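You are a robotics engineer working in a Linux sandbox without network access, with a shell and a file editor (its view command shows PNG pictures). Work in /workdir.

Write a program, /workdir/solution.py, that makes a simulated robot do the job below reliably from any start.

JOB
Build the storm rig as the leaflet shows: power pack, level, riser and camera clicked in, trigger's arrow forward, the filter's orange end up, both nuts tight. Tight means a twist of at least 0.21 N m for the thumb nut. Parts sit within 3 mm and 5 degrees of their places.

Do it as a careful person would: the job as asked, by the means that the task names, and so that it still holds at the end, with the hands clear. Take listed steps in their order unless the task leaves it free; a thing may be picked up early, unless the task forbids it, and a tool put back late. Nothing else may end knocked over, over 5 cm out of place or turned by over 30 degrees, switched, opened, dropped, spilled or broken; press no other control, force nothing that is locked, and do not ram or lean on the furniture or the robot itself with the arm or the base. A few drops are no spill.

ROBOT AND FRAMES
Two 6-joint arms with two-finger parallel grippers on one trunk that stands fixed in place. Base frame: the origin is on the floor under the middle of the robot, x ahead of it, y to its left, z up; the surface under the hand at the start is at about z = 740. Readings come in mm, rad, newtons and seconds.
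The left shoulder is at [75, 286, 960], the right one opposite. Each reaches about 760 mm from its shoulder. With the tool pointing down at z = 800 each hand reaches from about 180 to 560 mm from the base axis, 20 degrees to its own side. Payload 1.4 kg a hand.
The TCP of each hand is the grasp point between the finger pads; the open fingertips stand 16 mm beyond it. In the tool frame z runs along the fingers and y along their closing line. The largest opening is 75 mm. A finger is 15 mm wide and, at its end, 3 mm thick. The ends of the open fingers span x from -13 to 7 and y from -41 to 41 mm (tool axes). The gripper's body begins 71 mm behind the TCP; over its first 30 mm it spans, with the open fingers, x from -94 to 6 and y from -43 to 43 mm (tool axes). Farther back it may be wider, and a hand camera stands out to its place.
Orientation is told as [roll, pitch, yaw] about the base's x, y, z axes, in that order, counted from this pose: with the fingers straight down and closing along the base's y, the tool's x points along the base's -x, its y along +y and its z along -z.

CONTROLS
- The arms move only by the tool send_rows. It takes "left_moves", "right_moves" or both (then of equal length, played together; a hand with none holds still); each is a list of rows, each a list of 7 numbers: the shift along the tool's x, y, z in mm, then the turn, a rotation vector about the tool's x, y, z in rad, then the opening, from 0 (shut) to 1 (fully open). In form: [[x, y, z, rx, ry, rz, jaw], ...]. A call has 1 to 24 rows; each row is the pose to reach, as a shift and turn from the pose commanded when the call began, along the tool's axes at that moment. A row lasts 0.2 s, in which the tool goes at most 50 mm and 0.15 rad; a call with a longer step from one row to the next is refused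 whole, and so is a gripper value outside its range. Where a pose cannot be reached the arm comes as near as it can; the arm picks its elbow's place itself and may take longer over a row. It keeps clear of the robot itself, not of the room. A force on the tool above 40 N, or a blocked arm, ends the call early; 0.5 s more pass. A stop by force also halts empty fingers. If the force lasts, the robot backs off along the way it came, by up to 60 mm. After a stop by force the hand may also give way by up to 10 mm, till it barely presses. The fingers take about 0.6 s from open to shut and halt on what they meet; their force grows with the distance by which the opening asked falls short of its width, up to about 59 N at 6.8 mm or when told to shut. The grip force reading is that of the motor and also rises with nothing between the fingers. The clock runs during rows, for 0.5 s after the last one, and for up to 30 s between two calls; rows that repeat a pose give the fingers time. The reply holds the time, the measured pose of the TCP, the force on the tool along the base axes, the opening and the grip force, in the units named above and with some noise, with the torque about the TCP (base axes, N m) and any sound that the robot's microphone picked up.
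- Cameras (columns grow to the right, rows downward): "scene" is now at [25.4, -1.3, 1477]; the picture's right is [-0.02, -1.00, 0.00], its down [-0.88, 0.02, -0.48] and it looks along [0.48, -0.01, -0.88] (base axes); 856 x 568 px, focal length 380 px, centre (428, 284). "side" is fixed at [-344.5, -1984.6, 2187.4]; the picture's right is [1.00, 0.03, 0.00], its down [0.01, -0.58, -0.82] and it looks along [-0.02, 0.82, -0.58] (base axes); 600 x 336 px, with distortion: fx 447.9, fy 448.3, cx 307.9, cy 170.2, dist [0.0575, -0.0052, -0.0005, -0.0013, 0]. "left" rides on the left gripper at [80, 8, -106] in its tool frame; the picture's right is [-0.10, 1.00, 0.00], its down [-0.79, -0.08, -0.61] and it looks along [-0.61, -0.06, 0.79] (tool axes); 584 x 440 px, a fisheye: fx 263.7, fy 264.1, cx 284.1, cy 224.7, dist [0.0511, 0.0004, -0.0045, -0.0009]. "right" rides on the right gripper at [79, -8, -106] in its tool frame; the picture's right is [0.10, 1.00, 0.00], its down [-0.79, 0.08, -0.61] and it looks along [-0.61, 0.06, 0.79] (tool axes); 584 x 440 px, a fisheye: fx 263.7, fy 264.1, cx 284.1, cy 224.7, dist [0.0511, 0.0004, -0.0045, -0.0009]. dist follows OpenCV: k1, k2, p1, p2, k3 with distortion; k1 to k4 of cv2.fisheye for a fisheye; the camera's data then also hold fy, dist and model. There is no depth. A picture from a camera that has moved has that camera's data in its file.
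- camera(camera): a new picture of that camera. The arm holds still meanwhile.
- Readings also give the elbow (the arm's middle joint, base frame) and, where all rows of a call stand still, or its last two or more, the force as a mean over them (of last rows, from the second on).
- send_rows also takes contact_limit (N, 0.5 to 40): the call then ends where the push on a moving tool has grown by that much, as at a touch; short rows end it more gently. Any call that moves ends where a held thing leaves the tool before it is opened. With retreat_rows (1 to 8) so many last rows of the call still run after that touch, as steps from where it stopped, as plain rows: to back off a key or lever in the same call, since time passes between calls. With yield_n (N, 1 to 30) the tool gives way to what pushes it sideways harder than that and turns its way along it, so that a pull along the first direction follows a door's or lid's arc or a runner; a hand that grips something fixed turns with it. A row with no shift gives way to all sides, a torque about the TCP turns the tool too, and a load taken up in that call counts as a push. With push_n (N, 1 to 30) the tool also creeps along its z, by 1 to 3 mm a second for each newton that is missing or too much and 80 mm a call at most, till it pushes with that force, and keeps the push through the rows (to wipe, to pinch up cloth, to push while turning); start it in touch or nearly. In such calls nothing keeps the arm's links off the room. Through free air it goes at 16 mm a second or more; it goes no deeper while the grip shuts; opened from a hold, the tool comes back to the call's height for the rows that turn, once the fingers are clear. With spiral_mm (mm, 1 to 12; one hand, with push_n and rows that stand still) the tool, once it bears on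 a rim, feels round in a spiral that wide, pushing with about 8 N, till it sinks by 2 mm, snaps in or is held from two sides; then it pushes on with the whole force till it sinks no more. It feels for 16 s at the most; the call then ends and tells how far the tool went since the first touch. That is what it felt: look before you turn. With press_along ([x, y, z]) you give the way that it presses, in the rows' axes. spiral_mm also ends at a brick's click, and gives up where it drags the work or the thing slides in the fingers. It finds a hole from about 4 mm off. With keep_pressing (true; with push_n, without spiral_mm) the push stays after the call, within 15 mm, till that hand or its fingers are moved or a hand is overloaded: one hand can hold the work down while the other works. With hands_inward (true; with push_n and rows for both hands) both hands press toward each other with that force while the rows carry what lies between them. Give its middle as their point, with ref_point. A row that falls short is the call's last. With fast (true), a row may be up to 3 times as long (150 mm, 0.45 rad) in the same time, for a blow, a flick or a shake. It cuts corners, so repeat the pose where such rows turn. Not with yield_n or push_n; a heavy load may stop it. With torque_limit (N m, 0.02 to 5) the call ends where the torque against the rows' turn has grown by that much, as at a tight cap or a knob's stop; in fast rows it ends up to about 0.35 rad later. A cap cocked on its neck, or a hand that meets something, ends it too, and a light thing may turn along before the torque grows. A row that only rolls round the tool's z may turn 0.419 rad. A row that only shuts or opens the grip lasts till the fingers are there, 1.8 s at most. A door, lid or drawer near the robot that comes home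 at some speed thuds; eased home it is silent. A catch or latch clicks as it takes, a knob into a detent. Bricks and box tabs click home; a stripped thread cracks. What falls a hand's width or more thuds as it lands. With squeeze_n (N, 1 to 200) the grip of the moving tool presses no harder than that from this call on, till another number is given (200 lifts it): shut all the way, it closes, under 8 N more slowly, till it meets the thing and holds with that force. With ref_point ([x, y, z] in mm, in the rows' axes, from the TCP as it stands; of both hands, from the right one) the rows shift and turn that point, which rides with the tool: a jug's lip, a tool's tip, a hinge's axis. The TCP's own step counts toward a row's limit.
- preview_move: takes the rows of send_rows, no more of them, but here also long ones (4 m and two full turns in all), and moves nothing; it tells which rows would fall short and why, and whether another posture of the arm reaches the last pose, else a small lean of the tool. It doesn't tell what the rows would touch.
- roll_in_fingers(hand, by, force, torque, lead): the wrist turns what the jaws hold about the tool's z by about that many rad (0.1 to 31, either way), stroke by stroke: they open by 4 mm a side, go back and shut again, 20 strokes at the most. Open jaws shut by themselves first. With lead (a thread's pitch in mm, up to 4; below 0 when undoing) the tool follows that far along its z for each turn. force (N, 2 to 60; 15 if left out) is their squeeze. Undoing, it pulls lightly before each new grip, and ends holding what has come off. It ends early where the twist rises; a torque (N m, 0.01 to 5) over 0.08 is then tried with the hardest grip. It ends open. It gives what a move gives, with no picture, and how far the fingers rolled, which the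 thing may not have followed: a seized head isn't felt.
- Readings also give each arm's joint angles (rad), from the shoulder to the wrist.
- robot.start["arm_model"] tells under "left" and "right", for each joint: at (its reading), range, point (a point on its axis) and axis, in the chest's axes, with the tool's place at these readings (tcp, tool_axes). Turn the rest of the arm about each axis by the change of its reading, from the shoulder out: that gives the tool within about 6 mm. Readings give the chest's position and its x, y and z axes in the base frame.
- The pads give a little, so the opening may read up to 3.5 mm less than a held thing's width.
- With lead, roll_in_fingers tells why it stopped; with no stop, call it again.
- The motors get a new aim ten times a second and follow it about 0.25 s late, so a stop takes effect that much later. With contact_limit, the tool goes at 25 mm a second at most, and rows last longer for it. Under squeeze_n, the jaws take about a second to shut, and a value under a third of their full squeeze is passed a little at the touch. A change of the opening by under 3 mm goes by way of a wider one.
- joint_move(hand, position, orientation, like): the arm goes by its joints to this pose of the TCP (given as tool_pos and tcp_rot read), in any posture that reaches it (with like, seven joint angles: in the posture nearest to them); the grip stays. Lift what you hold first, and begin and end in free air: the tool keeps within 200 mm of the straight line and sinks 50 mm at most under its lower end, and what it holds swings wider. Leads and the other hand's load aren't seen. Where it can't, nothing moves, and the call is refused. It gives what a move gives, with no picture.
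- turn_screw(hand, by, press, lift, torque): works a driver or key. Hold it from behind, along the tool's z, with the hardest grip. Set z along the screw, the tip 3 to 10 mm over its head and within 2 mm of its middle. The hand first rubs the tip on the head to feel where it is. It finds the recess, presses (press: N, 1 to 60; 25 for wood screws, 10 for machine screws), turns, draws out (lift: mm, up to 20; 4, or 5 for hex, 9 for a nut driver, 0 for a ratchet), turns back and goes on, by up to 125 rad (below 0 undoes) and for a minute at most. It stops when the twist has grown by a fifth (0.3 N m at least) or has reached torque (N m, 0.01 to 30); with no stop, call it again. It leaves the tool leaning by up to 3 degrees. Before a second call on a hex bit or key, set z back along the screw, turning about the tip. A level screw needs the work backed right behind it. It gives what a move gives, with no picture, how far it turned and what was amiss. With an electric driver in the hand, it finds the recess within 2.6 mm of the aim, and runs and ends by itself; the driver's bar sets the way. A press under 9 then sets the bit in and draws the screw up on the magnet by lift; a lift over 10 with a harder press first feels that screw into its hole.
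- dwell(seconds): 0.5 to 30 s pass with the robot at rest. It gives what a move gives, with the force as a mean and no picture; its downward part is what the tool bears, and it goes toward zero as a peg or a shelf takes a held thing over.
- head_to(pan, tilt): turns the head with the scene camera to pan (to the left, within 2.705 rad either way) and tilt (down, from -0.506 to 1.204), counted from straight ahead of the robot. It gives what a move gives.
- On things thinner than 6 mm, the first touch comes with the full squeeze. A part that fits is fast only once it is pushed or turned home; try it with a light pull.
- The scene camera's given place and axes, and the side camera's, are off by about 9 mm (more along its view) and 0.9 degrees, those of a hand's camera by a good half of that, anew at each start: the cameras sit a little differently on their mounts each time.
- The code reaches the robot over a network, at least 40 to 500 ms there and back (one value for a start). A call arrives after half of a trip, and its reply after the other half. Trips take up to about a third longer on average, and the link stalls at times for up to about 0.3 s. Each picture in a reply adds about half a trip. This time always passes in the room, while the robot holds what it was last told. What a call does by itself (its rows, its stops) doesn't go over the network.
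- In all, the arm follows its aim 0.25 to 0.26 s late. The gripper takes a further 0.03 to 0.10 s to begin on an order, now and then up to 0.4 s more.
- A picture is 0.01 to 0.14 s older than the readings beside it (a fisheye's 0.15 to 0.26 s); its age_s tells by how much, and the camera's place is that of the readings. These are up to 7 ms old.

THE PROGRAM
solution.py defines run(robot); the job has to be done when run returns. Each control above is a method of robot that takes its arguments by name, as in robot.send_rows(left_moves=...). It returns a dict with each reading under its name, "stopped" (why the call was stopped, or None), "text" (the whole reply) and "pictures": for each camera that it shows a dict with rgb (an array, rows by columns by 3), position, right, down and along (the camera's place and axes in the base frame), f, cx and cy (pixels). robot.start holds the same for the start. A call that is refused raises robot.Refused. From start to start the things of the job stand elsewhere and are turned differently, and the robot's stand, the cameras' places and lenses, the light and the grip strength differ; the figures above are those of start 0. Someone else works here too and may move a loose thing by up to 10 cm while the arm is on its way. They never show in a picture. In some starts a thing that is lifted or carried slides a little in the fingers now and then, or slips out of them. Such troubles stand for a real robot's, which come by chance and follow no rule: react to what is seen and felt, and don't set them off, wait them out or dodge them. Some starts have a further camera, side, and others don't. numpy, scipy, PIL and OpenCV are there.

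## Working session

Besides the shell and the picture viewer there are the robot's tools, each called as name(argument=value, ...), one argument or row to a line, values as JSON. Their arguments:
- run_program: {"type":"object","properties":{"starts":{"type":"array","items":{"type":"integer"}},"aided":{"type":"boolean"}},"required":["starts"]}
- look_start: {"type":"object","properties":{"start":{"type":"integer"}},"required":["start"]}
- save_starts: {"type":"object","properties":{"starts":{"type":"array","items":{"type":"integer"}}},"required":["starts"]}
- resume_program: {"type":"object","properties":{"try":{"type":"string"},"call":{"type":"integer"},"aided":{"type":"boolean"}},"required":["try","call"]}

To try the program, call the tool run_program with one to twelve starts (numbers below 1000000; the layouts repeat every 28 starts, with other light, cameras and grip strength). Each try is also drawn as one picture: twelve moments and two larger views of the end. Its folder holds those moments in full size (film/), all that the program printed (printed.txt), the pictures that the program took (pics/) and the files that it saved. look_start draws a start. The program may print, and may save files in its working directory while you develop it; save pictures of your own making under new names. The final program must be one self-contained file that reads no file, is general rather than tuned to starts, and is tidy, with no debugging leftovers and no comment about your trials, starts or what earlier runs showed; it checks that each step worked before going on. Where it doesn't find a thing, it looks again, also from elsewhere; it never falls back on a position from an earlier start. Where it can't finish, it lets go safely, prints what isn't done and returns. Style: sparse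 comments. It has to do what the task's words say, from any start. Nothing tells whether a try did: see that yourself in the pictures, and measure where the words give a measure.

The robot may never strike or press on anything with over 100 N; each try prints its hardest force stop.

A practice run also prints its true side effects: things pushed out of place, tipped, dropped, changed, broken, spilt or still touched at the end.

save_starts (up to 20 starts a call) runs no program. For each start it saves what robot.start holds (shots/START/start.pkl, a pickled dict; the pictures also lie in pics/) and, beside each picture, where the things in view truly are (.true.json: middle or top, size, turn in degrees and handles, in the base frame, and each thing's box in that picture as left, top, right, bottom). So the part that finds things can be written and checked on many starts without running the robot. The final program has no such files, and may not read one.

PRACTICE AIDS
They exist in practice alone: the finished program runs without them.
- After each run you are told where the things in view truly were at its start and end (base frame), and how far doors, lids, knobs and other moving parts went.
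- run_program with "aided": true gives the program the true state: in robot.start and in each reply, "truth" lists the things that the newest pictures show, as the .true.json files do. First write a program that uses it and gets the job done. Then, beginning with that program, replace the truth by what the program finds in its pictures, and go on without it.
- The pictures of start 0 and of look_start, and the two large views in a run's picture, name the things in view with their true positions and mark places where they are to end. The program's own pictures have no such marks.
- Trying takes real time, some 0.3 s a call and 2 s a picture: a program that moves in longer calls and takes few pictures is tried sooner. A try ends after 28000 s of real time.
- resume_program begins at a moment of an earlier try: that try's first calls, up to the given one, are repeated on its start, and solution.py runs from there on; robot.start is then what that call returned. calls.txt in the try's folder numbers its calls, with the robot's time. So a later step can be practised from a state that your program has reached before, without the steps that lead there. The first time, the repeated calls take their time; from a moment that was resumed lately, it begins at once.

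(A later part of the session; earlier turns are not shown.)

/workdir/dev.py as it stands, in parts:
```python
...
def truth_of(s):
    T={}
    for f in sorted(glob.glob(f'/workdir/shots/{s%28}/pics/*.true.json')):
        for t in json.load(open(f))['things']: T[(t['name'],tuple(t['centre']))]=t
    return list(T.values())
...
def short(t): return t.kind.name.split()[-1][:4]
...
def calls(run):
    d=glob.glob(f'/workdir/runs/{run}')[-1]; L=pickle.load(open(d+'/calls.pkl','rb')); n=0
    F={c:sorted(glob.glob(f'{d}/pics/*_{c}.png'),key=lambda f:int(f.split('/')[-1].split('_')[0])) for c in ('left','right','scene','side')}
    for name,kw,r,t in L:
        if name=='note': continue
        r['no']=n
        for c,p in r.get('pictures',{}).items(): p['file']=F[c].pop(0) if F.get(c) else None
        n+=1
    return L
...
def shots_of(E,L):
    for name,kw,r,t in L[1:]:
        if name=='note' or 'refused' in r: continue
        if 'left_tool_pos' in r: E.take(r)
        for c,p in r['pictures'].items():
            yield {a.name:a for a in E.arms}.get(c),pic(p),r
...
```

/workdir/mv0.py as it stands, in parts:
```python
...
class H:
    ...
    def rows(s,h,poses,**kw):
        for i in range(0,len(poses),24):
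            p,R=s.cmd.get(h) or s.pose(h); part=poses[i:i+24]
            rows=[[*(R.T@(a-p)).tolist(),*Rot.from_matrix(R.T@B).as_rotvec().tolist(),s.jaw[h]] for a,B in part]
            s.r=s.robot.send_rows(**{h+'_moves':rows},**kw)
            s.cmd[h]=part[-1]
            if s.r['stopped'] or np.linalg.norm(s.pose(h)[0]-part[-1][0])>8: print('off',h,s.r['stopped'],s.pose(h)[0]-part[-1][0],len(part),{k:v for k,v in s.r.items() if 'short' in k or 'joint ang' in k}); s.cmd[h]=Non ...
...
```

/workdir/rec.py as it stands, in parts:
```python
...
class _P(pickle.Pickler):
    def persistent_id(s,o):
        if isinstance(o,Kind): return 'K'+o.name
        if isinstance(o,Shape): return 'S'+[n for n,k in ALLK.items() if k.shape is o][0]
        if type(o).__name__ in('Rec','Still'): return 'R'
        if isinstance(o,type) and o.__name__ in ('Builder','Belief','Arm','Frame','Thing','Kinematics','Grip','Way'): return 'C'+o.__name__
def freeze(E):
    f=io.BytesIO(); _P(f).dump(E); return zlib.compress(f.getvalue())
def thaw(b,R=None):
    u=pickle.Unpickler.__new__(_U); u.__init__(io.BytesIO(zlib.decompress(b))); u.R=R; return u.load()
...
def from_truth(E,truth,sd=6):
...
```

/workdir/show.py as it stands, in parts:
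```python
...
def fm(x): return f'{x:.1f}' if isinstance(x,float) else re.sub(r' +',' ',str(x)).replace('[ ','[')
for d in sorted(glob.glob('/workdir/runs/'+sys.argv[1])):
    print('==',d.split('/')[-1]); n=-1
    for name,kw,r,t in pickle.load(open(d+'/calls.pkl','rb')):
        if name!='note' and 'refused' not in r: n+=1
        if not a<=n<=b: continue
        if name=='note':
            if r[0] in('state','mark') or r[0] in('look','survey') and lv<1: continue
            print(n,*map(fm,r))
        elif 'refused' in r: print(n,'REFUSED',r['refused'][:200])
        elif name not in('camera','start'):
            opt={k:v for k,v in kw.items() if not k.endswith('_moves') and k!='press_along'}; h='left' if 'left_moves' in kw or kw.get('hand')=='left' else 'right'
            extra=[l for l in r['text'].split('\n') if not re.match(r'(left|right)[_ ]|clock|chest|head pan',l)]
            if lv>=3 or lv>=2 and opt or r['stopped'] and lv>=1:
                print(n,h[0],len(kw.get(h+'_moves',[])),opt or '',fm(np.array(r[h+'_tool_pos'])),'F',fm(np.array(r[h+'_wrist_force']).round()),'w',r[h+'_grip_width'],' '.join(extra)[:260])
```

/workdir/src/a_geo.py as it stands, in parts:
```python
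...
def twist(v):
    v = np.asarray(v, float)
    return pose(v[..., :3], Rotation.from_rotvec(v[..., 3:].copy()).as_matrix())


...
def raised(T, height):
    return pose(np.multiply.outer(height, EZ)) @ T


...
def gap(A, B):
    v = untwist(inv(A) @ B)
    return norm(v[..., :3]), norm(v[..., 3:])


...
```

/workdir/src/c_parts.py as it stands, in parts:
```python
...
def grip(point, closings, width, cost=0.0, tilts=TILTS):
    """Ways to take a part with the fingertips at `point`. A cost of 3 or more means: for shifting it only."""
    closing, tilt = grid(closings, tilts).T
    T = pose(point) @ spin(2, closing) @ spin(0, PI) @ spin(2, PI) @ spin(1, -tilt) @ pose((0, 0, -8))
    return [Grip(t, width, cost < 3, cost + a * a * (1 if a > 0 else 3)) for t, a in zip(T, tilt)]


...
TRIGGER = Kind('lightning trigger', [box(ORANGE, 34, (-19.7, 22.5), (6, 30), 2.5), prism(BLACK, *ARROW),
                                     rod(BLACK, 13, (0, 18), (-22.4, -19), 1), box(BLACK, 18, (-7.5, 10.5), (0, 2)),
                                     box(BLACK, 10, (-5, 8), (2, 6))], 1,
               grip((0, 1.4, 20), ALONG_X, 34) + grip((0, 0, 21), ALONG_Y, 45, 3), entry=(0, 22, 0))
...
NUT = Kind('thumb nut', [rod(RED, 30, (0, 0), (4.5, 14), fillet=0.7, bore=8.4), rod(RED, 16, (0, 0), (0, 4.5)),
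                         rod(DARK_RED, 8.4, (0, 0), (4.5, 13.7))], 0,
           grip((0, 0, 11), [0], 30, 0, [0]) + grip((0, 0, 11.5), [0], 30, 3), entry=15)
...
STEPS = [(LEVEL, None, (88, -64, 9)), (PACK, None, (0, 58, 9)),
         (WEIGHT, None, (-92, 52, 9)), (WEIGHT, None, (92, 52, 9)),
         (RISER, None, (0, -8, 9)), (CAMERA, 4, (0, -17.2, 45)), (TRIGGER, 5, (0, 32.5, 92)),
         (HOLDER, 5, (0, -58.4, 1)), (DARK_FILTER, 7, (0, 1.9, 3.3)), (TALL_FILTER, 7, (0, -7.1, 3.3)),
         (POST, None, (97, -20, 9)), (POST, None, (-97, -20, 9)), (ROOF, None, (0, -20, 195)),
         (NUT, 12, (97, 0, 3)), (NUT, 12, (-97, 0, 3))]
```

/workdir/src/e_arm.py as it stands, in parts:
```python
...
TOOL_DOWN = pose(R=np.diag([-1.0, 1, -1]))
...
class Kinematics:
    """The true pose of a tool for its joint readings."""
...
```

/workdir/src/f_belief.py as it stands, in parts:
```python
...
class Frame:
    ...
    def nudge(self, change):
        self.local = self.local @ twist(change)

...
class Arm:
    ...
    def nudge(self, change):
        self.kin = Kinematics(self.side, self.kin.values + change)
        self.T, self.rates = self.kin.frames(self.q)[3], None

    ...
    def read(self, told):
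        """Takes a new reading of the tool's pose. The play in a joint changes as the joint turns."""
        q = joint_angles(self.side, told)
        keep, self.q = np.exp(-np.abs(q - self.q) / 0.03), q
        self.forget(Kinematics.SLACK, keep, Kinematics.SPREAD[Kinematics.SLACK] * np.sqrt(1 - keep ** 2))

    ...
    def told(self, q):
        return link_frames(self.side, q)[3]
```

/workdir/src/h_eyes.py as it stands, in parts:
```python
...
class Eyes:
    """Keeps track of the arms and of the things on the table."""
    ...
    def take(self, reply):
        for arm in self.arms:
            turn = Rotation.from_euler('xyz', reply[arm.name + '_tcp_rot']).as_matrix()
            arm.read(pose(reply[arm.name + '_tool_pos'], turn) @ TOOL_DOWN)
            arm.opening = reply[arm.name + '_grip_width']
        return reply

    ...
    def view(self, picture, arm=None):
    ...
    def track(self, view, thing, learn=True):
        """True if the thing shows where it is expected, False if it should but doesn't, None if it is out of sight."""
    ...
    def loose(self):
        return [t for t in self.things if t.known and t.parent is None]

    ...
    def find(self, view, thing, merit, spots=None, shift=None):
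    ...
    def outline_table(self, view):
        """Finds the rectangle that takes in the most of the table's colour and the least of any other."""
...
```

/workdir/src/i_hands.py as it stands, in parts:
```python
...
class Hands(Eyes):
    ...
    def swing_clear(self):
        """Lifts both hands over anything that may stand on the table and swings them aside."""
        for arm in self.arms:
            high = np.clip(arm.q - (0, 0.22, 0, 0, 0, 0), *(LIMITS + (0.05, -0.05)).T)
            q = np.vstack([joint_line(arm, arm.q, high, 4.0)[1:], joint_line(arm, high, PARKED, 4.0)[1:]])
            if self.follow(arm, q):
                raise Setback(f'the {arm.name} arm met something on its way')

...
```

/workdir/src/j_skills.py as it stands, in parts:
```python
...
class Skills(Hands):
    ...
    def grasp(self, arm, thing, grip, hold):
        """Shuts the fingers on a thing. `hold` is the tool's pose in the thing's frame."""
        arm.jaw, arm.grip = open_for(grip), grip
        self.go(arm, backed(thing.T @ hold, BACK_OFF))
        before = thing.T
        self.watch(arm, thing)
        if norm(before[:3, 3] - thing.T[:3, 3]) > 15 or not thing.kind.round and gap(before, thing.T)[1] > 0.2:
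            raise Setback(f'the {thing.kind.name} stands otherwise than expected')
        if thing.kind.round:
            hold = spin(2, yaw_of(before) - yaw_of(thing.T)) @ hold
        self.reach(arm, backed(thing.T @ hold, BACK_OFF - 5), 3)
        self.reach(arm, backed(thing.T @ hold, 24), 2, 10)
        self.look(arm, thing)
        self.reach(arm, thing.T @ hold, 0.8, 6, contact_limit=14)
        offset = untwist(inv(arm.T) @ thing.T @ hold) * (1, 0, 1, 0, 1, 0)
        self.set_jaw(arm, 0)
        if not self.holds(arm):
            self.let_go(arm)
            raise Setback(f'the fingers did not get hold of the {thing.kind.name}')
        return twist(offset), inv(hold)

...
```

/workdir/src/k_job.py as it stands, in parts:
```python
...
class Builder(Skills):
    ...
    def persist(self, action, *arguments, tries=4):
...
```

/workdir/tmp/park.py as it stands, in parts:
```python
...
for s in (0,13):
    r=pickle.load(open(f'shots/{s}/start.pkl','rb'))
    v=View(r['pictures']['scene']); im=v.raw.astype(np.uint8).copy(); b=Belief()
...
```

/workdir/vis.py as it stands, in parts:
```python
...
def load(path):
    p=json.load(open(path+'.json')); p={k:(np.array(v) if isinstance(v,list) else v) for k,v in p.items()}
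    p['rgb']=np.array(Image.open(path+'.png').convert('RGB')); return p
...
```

```bash
cd /workdir && cat > tmp/mock.py <<'EOF'
"""no-vision mock: python tmp/mock.py layouts..."""
exec(open('dev.py').read())
import re
class Mock:
    class Refused(Exception): pass
    def __init__(s,st): s.start=st; s.r={k:v for k,v in st.items() if k!='pictures'}; s.n=0; s.rows=0; s.log=[]; s.pics=0
    def note(s,*a):
        if a[0] not in('state','mark','look','survey'): s.log.append(a)
    def send_rows(s,**kw):
        s.n+=1; h='left' if 'left_moves' in kw else 'right'; rows=np.array(kw[h+'_moves']); arm=s.E.arms[h=='right']; s.rows+=len(rows)
        P=twist(np.vstack([np.zeros(6),rows[:,:6]])); a,b=gap(P[:-1],P[1:])
        if a.max()>50 or b.max()>.15 or len(rows)>24: raise s.Refused(f'step {a.max()} {b.max()} {len(rows)}')
        T=arm.told(arm.q)@P[-1]
        if 'contact_limit' in kw and arm.held and kw['contact_limit']<10: T=raised(T,2 if kw['contact_limit']==6 else 5) if arm.held.kind is not TRIGGER else T
        s.r[h+'_tool_pos']=T[:3,3]; s.r[h+'_tcp_rot']=Rotation.from_matrix((T@TOOL_DOWN)[:3,:3]).as_euler('xyz')
        w=rows[-1,6]*75; s.r[h+'_grip_width']=w if w>0 or not arm.grip else arm.grip.width-.5
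        return {**s.r,'stopped':None,'text':''}
    def roll_in_fingers(s,**kw): return {**s.r,'stopped':'twist','text':''}
def world(s):
    f=f'tmp/world{s}.pkl'; st=pickle.load(open(f'shots/{s}/start.pkl','rb')); R=Mock(st)
    if not os.path.exists(f):
        E=Builder(R); from_truth(E,truth_of(s),.5); v=E.view(st['pictures']['scene'])
        for t in E.loose(): E.track(v,t)
        E.outline_table(v); E.find(v,E.things[2],.3); E.outline_table(v); from_truth(E,truth_of(s),.5); E.belief.P*=0.02
        open(f,'wb').write(freeze(E))
    E=R.E=thaw(open(f,'rb').read(),R)
    for a in E.arms: a.nudge(Kinematics.MEAN-a.kin.values)
    for t in E.things: t.examined=True
    return E,R
class Seen(dict):
    def __missing__(s,k): return True
def look(s,arm,*a): s.robot.pics+=1; return None,Seen()
Eyes.look=look; Eyes.survey=lambda s:None; Builder.search=lambda s:None
for s in map(int,sys.argv[1:]):
    E,R=world(s); t0=time.time(); out=[]; pr=print; print=lambda *a:R.note('PRINT',*a)
    miss=[short(t) for t in E.things if not t.known]
    try:
        E.swing_clear(); E.persist(E.place_plate)
        for step in range(len(STEPS)):
            if STEPS[step][0] is NUT and sum(t.kind is NUT and t.known and t not in E.fitted.values() for t in E.things)==0: continue
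            E.persist(E.fit_part,step,tries=2)
    except Setback as e: R.note('PRINT','GAVE UP')
    print=pr
    for l in R.log:
        if l[0]=='plate': out.append(f'({l[1][0]:.0f},{l[1][1]:.0f},{l[2]:.0f})->({l[3][0]:.0f},{l[3][1]:.0f},{l[4]:.0f})'+''.join('~'+n.split()[-1][:4] for n in l[5]))
        if l[0]=='step': out.append(l[2].split()[-1][:3]+f':{l[3][0]}{l[4]:.0f}'+(f'[{l[5]:.0f}]' if l[5]>6 else '')+'>'*l[6])
        if l[0]=='PRINT': out.append('\n    !!'+l[1])
    print(s,miss or '',' '.join(out),f'| {R.n}c {R.rows}r {R.pics}p {time.time()-t0:.0f}s',flush=True)
EOF
timeout 500 python tmp/mock.py 0 1 2 > tmp/o1.txt 2>&1 & timeout 500 python tmp/mock.py 3 4 5 > tmp/o2.txt 2>&1; wait; tail -n 30 tmp/o1.txt tmp/o2.txt
```

```text
==> tmp/o1.txt <==
Traceback (most recent call last):
  File "/workdir/tmp/mock.py", line 38, in <module>
    E.swing_clear(); E.persist(E.place_plate)
    ~~~~~~~~~~~~~^^
  File "/workdir/src/i_hands.py", line 99, in swing_clear
    if self.follow(arm, q):
       ~~~~~~~~~~~^^^^^^^^
  File "/workdir/src/i_hands.py", line 47, in follow
    reply = self.play(arm, inv(arm.told(arm.q)) @ part, **options)
  File "/workdir/src/i_hands.py", line 40, in play
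    return self.command('send_rows', **{arm.name + '_moves': rows}, **options)
           ~~~~~~~~~~~~^^^^^^^^^^^^^^^^^^^^^^^^^^^^^^^^^^^^^^^^^^^^^^^^^^^^^^^
  File "/workdir/src/i_hands.py", line 33, in command
    return self.take(getattr(self.robot, name)(**arguments))
                     ~~~~~~~~~~~~~~~~~~~~~~~~~^^^^^^^^^^^^^
  File "/workdir/tmp/mock.py", line 10, in send_rows
    s.n+=1; h='left' if 'left_moves' in kw else 'right'; rows=np.array(kw[h+'_moves']); arm=s.E.arms[h=='right']; s.rows+=len(rows)
                                                                                            ^^^
AttributeError: 'Mock' object has no attribute 'E'

==> tmp/o2.txt <==
Traceback (most recent call last):
  File "/workdir/tmp/mock.py", line 38, in <module>
    E.swing_clear(); E.persist(E.place_plate)
    ~~~~~~~~~~~~~^^
  File "/workdir/src/i_hands.py", line 99, in swing_clear
    if self.follow(arm, q):
       ~~~~~~~~~~~^^^^^^^^
  File "/workdir/src/i_hands.py", line 47, in follow
    reply = self.play(arm, inv(arm.told(arm.q)) @ part, **options)
  File "/workdir/src/i_hands.py", line 40, in play
    return self.command('send_rows', **{arm.name + '_moves': rows}, **options)
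           ~~~~~~~~~~~~^^^^^^^^^^^^^^^^^^^^^^^^^^^^^^^^^^^^^^^^^^^^^^^^^^^^^^^
  File "/workdir/src/i_hands.py", line 33, in command
    return self.take(getattr(self.robot, name)(**arguments))
                     ~~~~~~~~~~~~~~~~~~~~~~~~~^^^^^^^^^^^^^
  File "/workdir/tmp/mock.py", line 10, in send_rows
    s.n+=1; h='left' if 'left_moves' in kw else 'right'; rows=np.array(kw[h+'_moves']); arm=s.E.arms[h=='right']; s.rows+=len(rows)
                                                                                            ^^^
AttributeError: 'Mock' object has no attribute 'E'
```

```bash
cd /workdir && sed -i "s/in('Rec','Still')/in('Rec','Still','Mock')/" rec.py && rm tmp/world*.pkl; timeout 550 python tmp/mock.py 0 1 2 > tmp/o1.txt 2>&1 & timeout 550 python tmp/mock.py 3 4 5 > tmp/o2.txt 2>&1; wait; tail -n 30 tmp/o1.txt tmp/o2.txt
```

```text
==> tmp/o1.txt <==
0  (381,-42,-95)->(340,-20,-60)~nut lev:l0 
    !!Setback: no way to bring a power pack to its place. 
    !!Setback: no way to bring a power pack to its place. 
    !!GAVE UP | 42c 380r 14p 18s
1  (353,-58,-91)->(320,-80,-75) lev:l20 pac:r10 wei:l0 wei:l30 ris:r0 cam:r0 tri:r38> tri:r0 hol:r12 
    !!Setback: there is no room for the hand at the filter holder. 
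    !!Setback: there is no room for the hand at the filter holder. 
    !!GAVE UP | 134c 1031r 58p 21s
2  (451,-119,-92)->(403,-140,-75) lev:r10 pac:l50[8]> pac:r0 wei:l20 
    !!Setback: no way to bring a round weight to its place. 
    !!Setback: no way to bring a round weight to its place. 
    !!GAVE UP | 70c 558r 28p 7s

==> tmp/o2.txt <==
3  (440,-218,-84)->(343,-220,-90)~nut lev:r0 pac:r20[9]> pac:r0 wei:l20 
    !!Setback: no way to bring a round weight to its place. 
    !!Setback: no way to bring a round weight to its place. 
    !!GAVE UP | 83c 633r 32p 10s
4  (421,-38,-91)->(380,-20,-90) lev:l10 pac:r30 wei:l30 wei:l30 ris:r0> ris:r0 cam:r0 tri:r10 hol:r10 
    !!Setback: there is no room for the hand at the filter holder. 
    !!Setback: there is no room for the hand at the filter holder. 
    !!GAVE UP | 133c 1001r 58p 10s
5  (454,-249,-95)->(420,-260,-90) lev:r0 pac:r0 wei:r38 wei:l30> wei:r0 ris:r0 cam:r10 tri:r10 hol:r0 fil:r10 fil:r20 pos:r50 pos:l44 roo:r20 nut:r0 
    !!Setback: there is no room for the hand at the thumb nut. 
    !!Setback: there is no room for the hand at the thumb nut. 
    !!GAVE UP | 222c 1728r 100p 21s
```

run_program(
  starts=[1,4,5],
  aided=true,
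)

```text
start 1: the program ran to its end; ended at 142 s after 43 calls; force stops 1, the hardest at 44 N; side effects: none; picture: runs/015_start1/film.png
truly, at the start (base frame, mm): ground plate middle [353.0, -58.0, 760.0], turned -91.0 degrees; lightning trigger middle [566.0, -385.0, 755.0], turned 86.0 degrees; filter holder middle [254.0, -511.0, 781.0], turned -28.0 degrees; square dark filter middle [364.0, -480.0, 782.0], turned -90.0 degrees; tall graduated filter middle [405.0, -480.0, 795.0], turned -90.0 degrees; round weight middle [325.0, 385.0, 748.0], turned -135.0 degrees; round weight middle [584.0, 238.0, 748.0], turned -103.0 degrees; roof post middle [455.0, 320.0, 847.0], turned -90.0 degrees; roof post middle [455.0, 250.0, 847.0], turned -90.0 degrees; rain roof middle [295.0, 212.0, 752.0], turned 158.0 degrees; camera riser middle [219.0, -316.0, 766.0], turned 125.0 degrees; power pack middle [489.0, -217.0, 760.0], turned -119.0 degrees; bubble level middle [494.0, -5.0, 750.0], turned -119.0 degrees; silver camera middle [360.0, -301.0, 788.0], turned -91.0 degrees; thumb nut middle [200.0, 56.0, 747.0], turned -87.0 degrees; thumb nut middle [294.0, -447.0, 747.0], turned -77.0 degrees
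truly, at the end (base frame, mm): ground plate middle [524.0, -110.0, 787.0], turned -138.0 degrees; lightning trigger middle [566.0, -385.0, 755.0], turned 86.0 degrees; filter holder middle [254.0, -511.0, 781.0], turned -28.0 degrees; square dark filter middle [364.0, -480.0, 782.0], turned -90.0 degrees; tall graduated filter middle [410.0, -489.0, 802.0], turned -91.0 degrees; round weight middle [325.0, 385.0, 748.0], turned -135.0 degrees; round weight middle [584.0, 238.0, 748.0], turned -103.0 degrees; roof post middle [455.0, 320.0, 847.0], turned -90.0 degrees; roof post middle [455.0, 250.0, 847.0], turned -90.0 degrees; rain roof middle [295.0, 212.0, 752.0], turned 158.0 degrees; camera riser middle [219.0, -316.0, 766.0], turned 125.0 degrees; power pack middle [449.0, -155.0, 760.0], turned -114.0 degrees; bubble level middle [494.0, -5.0, 750.0], turned -119.0 degrees; silver camera middle [398.0, -370.0, 788.0], turned -98.0 degrees; thumb nut middle [200.0, 56.0, 747.0], turned -87.0 degrees; thumb nut middle [294.0, -447.0, 747.0], turned -77.0 degrees
cpu 54 calls 43 [('CRASH', ' E=Builder(R); E.swing_clear(); E.survey(); E.persist(E.tour); E.persist(E.search); E.persist(E.place_plate)\n                                                                                       ~~~~~~~~~^^^^^^^^^^^^^^^\n  File "solution.py", line 1880, in persist\n    raise last\n  File "solution.py", line 1876, in persist\n    return action(*arguments)\n  File "solution.py", line 1816, in place_plate\n    self.drag_plate(way, goal)\n    ~~~~~~~~~~~~~~~^^^^^^^^^^^\n  File "solution.py", line 1708, in drag_plate\n    self.grasp(arm, plate, way.grip, way.grip.T)\n    ~~~~~~~~~~^^^^^^^^^^^^^^^^^^^^^^^^^^^^^^^^^^\n  File "solution.py", line 1662, in grasp\n    self.watch(arm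, thing)\n    ~~~~~~~~~~^^^^^^^^^^^^\n  File "solution.py", line 1628, in watch\n    raise Setback(f\'the {thing.kind.name} does not show where it was expected\')\n<run_path>.Setback: the ground plate does not show where it was expected\n')]

start 4: the program ran to its end; ended at 181 s after 63 calls; force stops 0; side effects: none; picture: runs/015_start4/film.png
truly, at the start (base frame, mm): ground plate middle [421.0, -38.0, 760.0], turned -91.0 degrees; lightning trigger middle [536.0, -469.0, 755.0], turned -86.0 degrees; filter holder middle [293.0, -495.0, 781.0], turned 84.0 degrees; square dark filter middle [414.0, -430.0, 782.0], turned -90.0 degrees; tall graduated filter middle [455.0, -430.0, 795.0], turned -90.0 degrees; round weight middle [642.0, 254.0, 748.0], turned 2.0 degrees; round weight middle [598.0, 72.0, 748.0], turned 15.0 degrees; roof post middle [505.0, 370.0, 847.0], turned -90.0 degrees; roof post middle [505.0, 300.0, 847.0], turned -90.0 degrees; rain roof middle [345.0, 228.0, 752.0], turned -162.0 degrees; camera riser middle [365.0, -282.0, 766.0], turned 7.0 degrees; power pack middle [594.0, -152.0, 760.0], turned -178.0 degrees; bubble level middle [265.0, -35.0, 750.0], turned 102.0 degrees; silver camera middle [495.0, -298.0, 788.0], turned -71.0 degrees; thumb nut middle [259.0, 22.0, 747.0], turned -121.0 degrees; thumb nut middle [585.0, -39.0, 747.0], turned -63.0 degrees
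truly, at the end (base frame, mm): ground plate middle [421.0, -38.0, 760.0], turned -91.0 degrees; lightning trigger middle [536.0, -469.0, 755.0], turned -86.0 degrees; filter holder middle [293.0, -495.0, 781.0], turned 84.0 degrees; square dark filter middle [414.0, -430.0, 782.0], turned -90.0 degrees; tall graduated filter middle [455.0, -430.0, 795.0], turned -90.0 degrees; round weight middle [642.0, 254.0, 748.0], turned 2.0 degrees; round weight middle [598.0, 72.0, 748.0], turned 15.0 degrees; roof post middle [505.0, 370.0, 847.0], turned -90.0 degrees; roof post middle [505.0, 300.0, 847.0], turned -90.0 degrees; rain roof middle [345.0, 228.0, 752.0], turned -162.0 degrees; camera riser middle [365.0, -282.0, 766.0], turned 7.0 degrees; power pack middle [594.0, -152.0, 760.0], turned -178.0 degrees; bubble level middle [265.0, -35.0, 750.0], turned 102.0 degrees; silver camera middle [495.0, -298.0, 788.0], turned -71.0 degrees; thumb nut middle [289.0, 457.0, 747.0], turned -98.0 degrees; thumb nut middle [585.0, -39.0, 747.0], turned -63.0 degrees
cpu 47 calls 63 [('CRASH', 'lution.py", line 1876, in persist\n    return action(*arguments)\n  File "solution.py", line 1811, in place_plate\n    self.shift_aside(part, {Ghost(PLATE.shape, i): (T, 10) for i, T in enumerate(slide(plate.T, goal, 6))})\n    ~~~~~~~~~~~~~~~~^^^^^^^^^^^^^^^^^^^^^^^^^^^^^^^^^^^^^^^^^^^^^^^^^^^^^^^^^^^^^^^^^^^^^^^^^^^^^^^^^^^^^^^\n  File "solution.py", line 1803, in shift_aside\n    self.pick(part, way)\n    ~~~~~~~~~^^^^^^^^^^^\n  File "solution.py", line 1687, in pick\n    offset, local = self.grasp(arm, part, way.grip, twin @ way.grip.T)\n                    ~~~~~~~~~~^^^^^^^^^^^^^^^^^^^^^^^^^^^^^^^^^^^^^^^^\n  File "solution.py", line 1662, in grasp\n    self.watch(arm, thing)\n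    ~~~~~~~~~~^^^^^^^^^^^^\n  File "solution.py", line 1628, in watch\n    raise Setback(f\'the {thing.kind.name} does not show where it was expected\')\n<run_path>.Setback: the bubble level does not show where it was expected\n')]

start 5: the program ran to its end; ended at 244 s after 107 calls; force stops 0; side effects: rig level is still touched; picture: runs/015_start5/film.png
truly, at the start (base frame, mm): ground plate middle [454.0, -249.0, 760.0], turned -95.0 degrees; lightning trigger middle [308.0, -651.0, 755.0], turned -29.0 degrees; filter holder middle [272.0, -530.0, 781.0], turned 121.0 degrees; square dark filter middle [414.0, -630.0, 782.0], turned -90.0 degrees; tall graduated filter middle [455.0, -630.0, 795.0], turned -90.0 degrees; round weight middle [608.0, 113.0, 748.0], turned -40.0 degrees; round weight middle [624.0, -55.0, 748.0], turned -34.0 degrees; roof post middle [505.0, 170.0, 847.0], turned -90.0 degrees; roof post middle [505.0, 100.0, 847.0], turned -90.0 degrees; rain roof middle [353.0, 130.0, 752.0], turned 62.0 degrees; camera riser middle [378.0, -461.0, 766.0], turned -130.0 degrees; power pack middle [277.0, -224.0, 760.0], turned 174.0 degrees; bubble level middle [247.0, -675.0, 750.0], turned -88.0 degrees; silver camera middle [516.0, -485.0, 788.0], turned 61.0 degrees; thumb nut middle [249.0, -162.0, 747.0], turned -153.0 degrees; thumb nut middle [302.0, -348.0, 747.0], turned 137.0 degrees
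truly, at the end (base frame, mm): ground plate middle [439.0, -221.0, 760.0], turned -94.0 degrees; lightning trigger middle [308.0, -651.0, 755.0], turned -29.0 degrees; filter holder middle [272.0, -530.0, 781.0], turned 121.0 degrees; square dark filter middle [414.0, -630.0, 782.0], turned -90.0 degrees; tall graduated filter middle [455.0, -630.0, 795.0], turned -90.0 degrees; round weight middle [608.0, 113.0, 748.0], turned -40.0 degrees; round weight middle [624.0, -55.0, 748.0], turned -34.0 degrees; roof post middle [505.0, 170.0, 847.0], turned -90.0 degrees; roof post middle [505.0, 100.0, 847.0], turned -90.0 degrees; rain roof middle [353.0, 130.0, 752.0], turned 62.0 degrees; camera riser middle [378.0, -461.0, 766.0], turned -130.0 degrees; power pack middle [277.0, -224.0, 760.0], turned 174.0 degrees; bubble level middle [366.0, -303.0, 787.0], turned 77.0 degrees; silver camera middle [516.0, -485.0, 788.0], turned 61.0 degrees; thumb nut middle [249.0, -162.0, 747.0], turned -153.0 degrees; thumb nut middle [302.0, -348.0, 747.0], turned 137.0 degrees
cpu 45 calls 107 [('CRASH', 'Traceback (most recent call last):\n  File "solution.py", line 1897, in run\n    try: main(R)\n         ~~~~^^^\n  File "solution.py", line 1954, in main\n    E.note(\'mark\',step,R.n,freeze(E)); E.persist(E.fit_part,step,tries=2)\n                                       ~~~~~~~~~^^^^^^^^^^^^^^^^^^^^^^^^^\n  File "solution.py", line 1880, in persist\n    raise last\n  File "solution.py", line 1876, in persist\n    return action(*arguments)\n  File "solution.py", line 1853, in fit_part\n    self.insert(arm, *self.seat_of(step))\n    ~~~~~~~~~~~^^^^^^^^^^^^^^^^^^^^^^^^^^\n  File "solution.py", line 1735, in insert\n    self.watch_held(arm, base)\n    ~~~~~~~~~~~~~~~^^^^^^^^^^^\n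  File "solution.py", line 1637, in watch_held\n    raise Setback(f\'the {arm.held.kind.name} does not show in the hand\')\n<run_path>.Setback: the bubble level does not show in the hand\n')]
```

```bash
cd /workdir && python show.py '015*' 1 | cut -c1-250
```

```text
== 015_start1
3 survey +plat +roof +leaf +rise +nut +nut +leve +trig +stan +came +stan +pack +weig +weig +hold
5 look roof0.97/3 plat0.86/4 came0.76/5 stan0.68/4 nut0.93/3 leve0.63/1
7 look plat0.87/1 came0.74/1 leve0.69/0
9 look roof0.80/2 plat0.85/1 stan0.76/1 weig0.98/2 nut0.88/1
11 look plat0.76/5 stan0.67/4 weig0.97/4 pack0.83/2 leve0.58/1
13 look roof0.76/9 plat0.79/1 stan0.67/3 weig0.98/1 weig0.92/1
16 look plat0.88/2 came0.64/1 roof0.69/4 pack0.79/5 trig0.64/3 nut0.82/2
18 look plat0.83/1 roof0.63/2 pack0.68/4 nut0.92/0 leve0.60/1
20 look plat0.88/5 came0.77/2 rise0.80/3 hold0.86/3 stan0.73/6 pack0.77/3 nut0.85/1
22 look plat0.79/2 came0.73/1 hold0.70/1 stan0.66/2 rise0.69/0 nut0.92/0
24 look pack0.86/14 trig0.75/16
26 look hold0.64/5 came0.70/1 stan0.52/3 nut0.88/1
28 look came0.67/2 hold0.67/5 stan0.63/3 nut0.92/0
28 plate [347.7 -53.4] -91.4 [320. -100.] -75.0 []
30 look plat0.82/1 roof0.78/1 came0.73/4 stan0.73/2 pack0.87/2 leve0.55/4
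33 look plat0.81/1 roof0.77/1 came0.66/5 stan0.75/1
37 PRINT Setback: the right arm fell short of its way.
38 r 13  [437.7 -228.5 912.2] F [3. 11. -9.] w 44.7 stops so far: 1, the hardest at 44 N stopped in row 13 (right hand): the force on the tool passed its limit at 44 N (the readings are from after the stop); the commanded pose is now the measured one
38 PRINT Setback: the right arm was stopped on its way.
39 r 19  [414.7 -358.4 944.3] F [-1. 1. 0.] w 0.0 stops so far: 1, the hardest at 44 N stopped in row 7 (right hand): the held thing left the tool; the commanded pose is now the measured one
39 PRINT Setback: the right arm was stopped on its way.
41 survey !plat0.01/0 roof0.92/2 !leaf0.13/2 FOUND leaf 145mm 20deg rise0.76/1 nut0.85/0 nut0.93/1 leve0.74/0 trig0.85/9 stan0.60/4 !came0.05/0 FOUND came 78mm 8deg stan0.80/2 !pack0.00/0 weig0.95/5 weig0.96/3 hold0.88/1
41 plate [347.8 -53.7] -91.5 [320. -100.] -75.0 []
43 look !plat0.00/0 roof0.78/1 came0.64/5 stan0.77/1 ?pack0.00/0 nut0.64/3 leve0.59/2
43 PRINT Setback: the ground plate does not show where it was expected.
43 CRASH  E=Builder(R); E.swing_clear(); E.survey(); E.persist(E.tour); E.persist(E.search); E.persist(E.place_plate)
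 ~~~~~~~~~^^^^^^^^^^^^^^^
 File "solution.py", line 1880, in persist
 raise last
 File "solution.py", line 1876, in persist
 return action(*arguments)
 File "solution.py", line 1816, in place_plate
 self.drag_plate(way, goal)
 ~~~~~~~~~~~~~~~^^^^^^^^^^^
 File "solution.py", line 1708, in drag_plate
 self.grasp(arm, plate, way.grip, way.grip.T)
 ~~~~~~~~~~^^^^^^^^^^^^^^^^^^^^^^^^^^^^^^^^^^
 File "solution.py", line 1662, in grasp
 self.watch(arm, thing)
 ~~~~~~~~~~^^^^^^^^^^^^
 File "solution.py", line 1628, in watch
 raise Setback(f'the {thing.kind.name} does not show where it was expected')
<run_path>.Setback: the ground plate does not show where it was expected

== 015_start4
3 survey +plat +roof +leaf +rise +nut +nut +leve +trig +stan +came +stan +pack +weig +weig +hold
5 look roof0.99/11 plat0.88/4 stan0.74/2 weig0.93/2 nut0.70/3 !leve0.34/2
7 look plat0.87/1 came0.73/4 pack0.86/1 weig0.95/1 nut0.82/1 weig0.96/2 !leve0.39/4 nut0.91/4
9 look roof0.90/4 plat0.88/2 stan0.76/1 nut0.78/1
11 look roof0.97/2 plat0.91/2 nut0.80/1 !leve0.43/2
13 look plat0.80/11 stan0.80/7 weig0.96/3 weig0.94/3 nut0.86/0
17 look plat0.89/3 came0.72/2 roof0.63/1 pack0.84/0 nut0.93/0 leve0.52/2 nut0.93/0
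19 look plat0.86/4 came0.93/2 roof0.79/2 pack0.67/8 weig0.95/0 nut0.91/0 nut0.92/0 leve0.62/3 FOUND pack 1mm 0deg
21 look plat0.88/11 came0.71/2 stan0.69/7 rise0.82/2 leve0.65/6
23 look came0.76/6 stan0.58/3 trig0.75/3
25 look plat0.91/1 came0.70/2 hold0.87/2 stan0.55/2 rise0.79/3 pack0.86/2
25 plate [410.4 -36.4] -91.5 [300. -20.] -91.5 ['thumb nut', 'bubble level']
29 look plat0.90/6 came0.67/2 nut0.91/0 leve0.46/0
32 look plat0.88/3 came0.68/0 nut0.73/1 leve0.48/1
37 look stan0.84/2 nut0.55/1
39 l 5 {'contact_limit': 5} [290.5 453. 756.5] F [1. 1. 3.] w 28.9 stopped in row 4 (left hand): the force on the tool changed by as much as was asked; the commanded pose now lies on the row's line, as far along as the tool got
42 look stan0.79/1 nut0.94/0
45 look plat0.91/3 roof0.61/1 came0.56/5 !leve0.43/4
45 PRINT Setback: the bubble level does not show where it was expected.
48 survey plat0.92/1 roof0.98/2 leaf0.89/9 rise0.87/0 nut0.89/2 nut0.93/2 leve0.72/0 trig0.87/1 stan0.79/4 came0.76/1 stan0.85/3 pack0.80/2 weig0.96/9 weig0.96/4 hold0.88/0
48 plate [410.7 -36.6] -91.5 [300. -20.] -91.5 ['bubble level']
51 look plat0.90/2 roof0.60/1 came0.67/5 rise0.77/4 !leve0.44/4
51 PRINT Setback: the bubble level does not show where it was expected.
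54 survey plat0.92/1 roof0.98/2 leaf0.89/10 rise0.87/0 nut0.88/2 nut0.93/2 leve0.73/0 trig0.86/1 stan0.80/4 came0.76/1 stan0.85/3 pack0.80/2 weig0.96/9 weig0.96/4 hold0.87/0
54 plate [410.8 -36.5] -91.4 [300. -20.] -91.4 ['bubble level']
57 look plat0.91/2 roof0.64/1 came0.63/5 rise0.72/3 !leve0.41/6
57 PRINT Setback: the bubble level does not show where it was expected.
60 survey plat0.92/1 roof0.97/2 leaf0.89/10 rise0.87/1 nut0.89/2 nut0.93/2 leve0.73/0 trig0.87/1 stan0.79/4 came0.76/1 stan0.85/3 pack0.79/2 weig0.96/9 weig0.96/4 hold0.87/1
60 plate [410.9 -36.4] -91.4 [300. -20.] -91.4 ['bubble level']
63 look plat0.91/2 roof0.60/1 came0.63/3 !leve0.44/6
63 PRINT Setback: the bubble level does not show where it was expected.
63 CRASH lution.py", line 1876, in persist
 return action(*arguments)
 File "solution.py", line 1811, in place_plate
 self.shift_aside(part, {Ghost(PLATE.shape, i): (T, 10) for i, T in enumerate(slide(plate.T, goal, 6))})
 ~~~~~~~~~~~~~~~~^^^^^^^^^^^^^^^^^^^^^^^^^^^^^^^^^^^^^^^^^^^^^^^^^^^^^^^^^^^^^^^^^^^^^^^^^^^^^^^^^^^^^^^
 File "solution.py", line 1803, in shift_aside
 self.pick(part, way)
 ~~~~~~~~~^^^^^^^^^^^
 File "solution.py", line 1687, in pick
 offset, local = self.grasp(arm, part, way.grip, twin @ way.grip.T)
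 ~~~~~~~~~~^^^^^^^^^^^^^^^^^^^^^^^^^^^^^^^^^^^^^^^^
 File "solution.py", line 1662, in grasp
 self.watch(arm, thing)
 ~~~~~~~~~~^^^^^^^^^^^^
 File "solution.py", line 1628, in watch
 raise Setback(f'the {thing.kind.name} does not show where it was expected')
<run_path>.Setback: the bubble level does not show where it was expected

== 015_start5
4 survey +plat +roof +leaf +rise +nut +nut -leve +trig +stan +came +stan +pack +weig +weig +hold -leve
7 look plat0.84/5 came0.71/2 pack0.76/6 weig0.97/2 nut0.81/0
9 look plat0.84/3 pack0.84/5 came0.66/2 nut0.63/2 nut0.90/1 FOUND pack 0mm 0deg
11 look roof0.87/5 stan0.77/3
13 look roof0.95/15 plat0.81/1 stan0.74/8 weig0.95/10
15 look stan0.67/2 weig0.95/4 weig0.94/7
19 look plat0.91/2 came0.81/1 roof0.90/1 rise0.60/2 pack0.54/4 stan0.53/1 nut0.97/0
21 look plat0.87/1 came0.87/3
23 look plat0.90/6 hold0.79/5 came0.79/3 stan0.73/5 rise0.86/1 trig0.80/4 pack0.92/1 nut0.92/1
25 look plat0.91/0 came0.72/2 stan0.58/3 rise0.83/1 trig0.72/1 nut0.86/0
29 look roof0.98/2 plat0.91/0 stan0.83/2
31 look roof0.93/2 stan0.85/1
33 look roof0.85/2
35 look roof0.87/2
37 look roof0.90/3 plat0.86/2 stan0.65/1 weig0.91/1
39 look roof0.93/1 plat0.78/1 stan0.82/2
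41 look roof0.96/2 stan0.80/2
43 look roof0.81/1 stan0.80/2
45 look plat0.85/2 stan0.74/0 weig0.95/1 weig0.96/1
47 look stan0.69/2 weig0.95/3
49 look weig0.97/2
51 look 
55 look plat0.83/2 roof0.70/4 pack0.65/6 nut0.92/5
57 look plat0.90/1 roof0.86/1 pack0.71/2 nut0.96/0 nut0.88/0
59 look plat0.91/4 hold0.80/0 rise0.91/1 pack0.88/1 nut0.90/0
61 look plat0.89/2 hold0.84/2 rise0.87/1 trig0.77/0
63 look plat0.76/2 roof0.90/2 stan0.80/2 weig0.96/1
65 look plat0.88/1 roof0.85/2
67 look plat0.88/2 came0.84/1 hold0.80/1 pack0.59/6 rise0.81/1 stan0.55/1 nut0.95/1 trig0.84/0
69 look plat0.89/1 came0.81/1 rise0.70/2 stan0.56/2 nut0.93/1
71 look plat0.89/1 roof0.98/3 stan0.80/3 weig0.96/1
73 look plat0.83/3 weig0.92/1 weig0.93/1
75 look plat0.88/1 came0.81/1
77 look plat0.86/0 came0.77/1
77 plate [441.9 -242.1] -94.8 [400. -200.] -90.0 []
79 look plat0.88/3 came0.77/2 rise0.84/4 stan0.78/1 weig0.92/1
82 look plat0.87/4 came0.71/4 rise0.95/11 weig0.92/1
91 look plat0.87/2 roof0.95/2 came0.76/3 pack0.56/14 rise0.83/5 stan0.83/1 nut0.78/2
91 PRINT Setback: no way to bring a bubble level to its place.
93 survey plat0.91/2 roof0.99/3 leaf0.88/11 rise0.76/1 nut0.93/1 nut0.78/0 trig0.92/1 stan0.79/3 came0.87/2 stan0.87/2 pack0.80/4 weig0.95/3 weig0.95/1 hold0.88/1 +leve
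93 step 0 bubble level right 0.0 1.2 False
95 look hold0.77/2 trig0.92/4 leve0.58/0
98 look hold0.85/2 trig0.92/3 leve0.45/2
107 look plat0.88/1 came0.71/2 pack0.45/2 rise0.74/0 stan0.60/1 nut0.88/2 nut0.71/0 !leve0.37/3
107 PRINT Setback: the bubble level does not show in the hand.
107 CRASH Traceback (most recent call last):
 File "solution.py", line 1897, in run
 try: main(R)
 ~~~~^^^
 File "solution.py", line 1954, in main
 E.note('mark',step,R.n,freeze(E)); E.persist(E.fit_part,step,tries=2)
 ~~~~~~~~~^^^^^^^^^^^^^^^^^^^^^^^^^
 File "solution.py", line 1880, in persist
 raise last
 File "solution.py", line 1876, in persist
 return action(*arguments)
 File "solution.py", line 1853, in fit_part
 self.insert(arm, *self.seat_of(step))
 ~~~~~~~~~~~^^^^^^^^^^^^^^^^^^^^^^^^^^
 File "solution.py", line 1735, in insert
 self.watch_held(arm, base)
 ~~~~~~~~~~~~~~~^^^^^^^^^^^
 File "solution.py", line 1637, in watch_held
 raise Setback(f'the {arm.held.kind.name} does not show in the hand')
<run_path>.Setback: the bubble level does not show in the hand
```

```bash
cd /workdir && python show.py '015_start1' 3 33 39 | cut -c1-250; python show.py '015_start5' 3 82 90 | cut -c1-250; python - <<'EOF'
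exec(open('/workdir/dev.py').read())
for run,ns in (('015_start1',range(34,39)),('015_start5',range(83,90))):
    L=[l for l in calls(run) if l[0]!='note']
    for n in ns:
        name,kw,r,t=L[n]; h='left' if 'left_moves' in kw else 'right'
        print(n,np.array(kw[h+'_moves'][-1]),np.degrees(r[h+'_tcp_rot']),r[h+'_ft_torque'],[ (u['centre'],u['yaw']) for u in r.get('truth',[]) if u['name']=='ground plate'])
EOF
```

```text
== 015_start1
33 look plat0.81/1 roof0.77/1 came0.66/5 stan0.75/1
34 r 6 {'contact_limit': 14} [345. -53.6 767.5] F [0. -0. 1.] w 63.1 
35 r 2 {'contact_limit': 14} [344.6 -54.2 766.2] F [-2. -2. 0.] w 63.1 
36 r 1  [344.9 -54.3 766. ] F [2. 1. 1.] w 44.7 
37 r 10  [330.1 -78.6 767.3] F [-1. 10. 6.] w 45.4 
37 PRINT Setback: the right arm fell short of its way.
38 r 13  [437.7 -228.5 912.2] F [3. 11. -9.] w 44.7 stops so far: 1, the hardest at 44 N stopped in row 13 (right hand): the force on the tool passed its limit at 44 N (the readings are from after the stop); the commanded pose is now the measured one
38 PRINT Setback: the right arm was stopped on its way.
39 r 19  [414.7 -358.4 944.3] F [-1. 1. 0.] w 0.0 stops so far: 1, the hardest at 44 N stopped in row 7 (right hand): the held thing left the tool; the commanded pose is now the measured one
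39 PRINT Setback: the right arm was stopped on its way.
== 015_start5
82 look plat0.87/4 came0.71/4 rise0.95/11 weig0.92/1
83 r 6 {'contact_limit': 14} [447.6 -246.8 766.2] F [-4. -1. 0.] w 63.2 
84 r 2 {'contact_limit': 14} [446.7 -246.5 764.8] F [3. 1. 0.] w 63.2 
85 r 2 {'contact_limit': 14} [446.7 -248.2 766.3] F [-2. 0. -1.] w 63.2 
86 r 2 {'contact_limit': 14} [446.6 -246.9 766.2] F [2. -0. -0.] w 63.2 
87 r 1  [446.6 -245.8 766. ] F [-3. -1. -0.] w 44.8 
88 r 8  [427. -212. 766.8] F [4. -11. 4.] w 45.1 
89 r 1  [408.4 -206.7 766. ] F [-2. -1. 1.] w 61.0 
90 r 6  [405.9 -205. 819.4] F [0. 0. -1.] w 61.0 
34 [ 0.89 -0.14 25.28  0.    0.   -0.    0.84] [ 0.52 -0.69  2.23] [-0.03, 0.0, 0.06] [([353.0, -58.0, 760.0], -91.0)]
35 [ 0.28 -0.56  0.6   0.    0.   -0.    0.84] [ 0.29 -0.57  2.18] [0.03, 0.04, -0.01] [([353.0, -58.0, 760.0], -91.0)]
36 [0. 0. 0. 0. 0. 0. 0.] [ 0.11 -0.92  2.29] [-0.25, 0.18, 0.06] [([353.0, -58.0, 760.0], -91.0)]
37 [ 28.41 -47.61  -0.34   0.    -0.    -0.29   0.  ] [ 3.5  -4.35 12.49] [-0.9, -0.34, -0.64] [([339.0, -76.0, 760.0], -81.0)]
38 [  16.36 -280.79 -155.08    0.08   -0.07    0.71    0.  ] [ 25.61  -6.7  -15.3 ] [-0.16, 0.11, 0.31] [([448.0, -222.0, 901.0], -105.0)]
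83 [ 0.44  1.34 24.6   0.    0.01 -0.    0.84] [-1.26 -2.06 -3.67] [-0.04, 0.02, 0.01] [([454.0, -249.0, 760.0], -95.0)]
84 [ 0.71 -0.38  0.11 -0.   -0.01 -0.    0.84] [-1.32 -2.41 -3.61] [-0.05, -0.03, -0.01] [([454.0, -249.0, 760.0], -95.0)]
85 [-0.07 -0.66 -1.16 -0.   -0.    0.    0.84] [-1.09 -2.69 -3.9 ] [0.03, -0.04, 0.03] [([454.0, -249.0, 760.0], -95.0)]
86 [ 0.2   1.1   0.34  0.    0.01 -0.01  0.84] [-1.09 -2.69 -3.61] [0.03, 0.02, -0.04] [([454.0, -249.0, 760.0], -95.0)]
87 [0. 0. 0. 0. 0. 0. 0.] [-0.97 -2.58 -3.61] [0.2, -0.3, -0.09] [([454.0, -249.0, 760.0], -95.0)]
88 [44.82 40.99 -2.69 -0.01 -0.   -0.08  0.  ] [-2.86 -7.91 -1.09] [1.16, -0.15, -0.63] [([439.0, -221.0, 760.0], -94.0)]
89 [0.   0.   0.   0.   0.   0.   0.81] [-1.72 -4.01  1.2 ] [-0.06, -0.14, 0.02] [([439.0, -221.0, 760.0], -94.0)]
```

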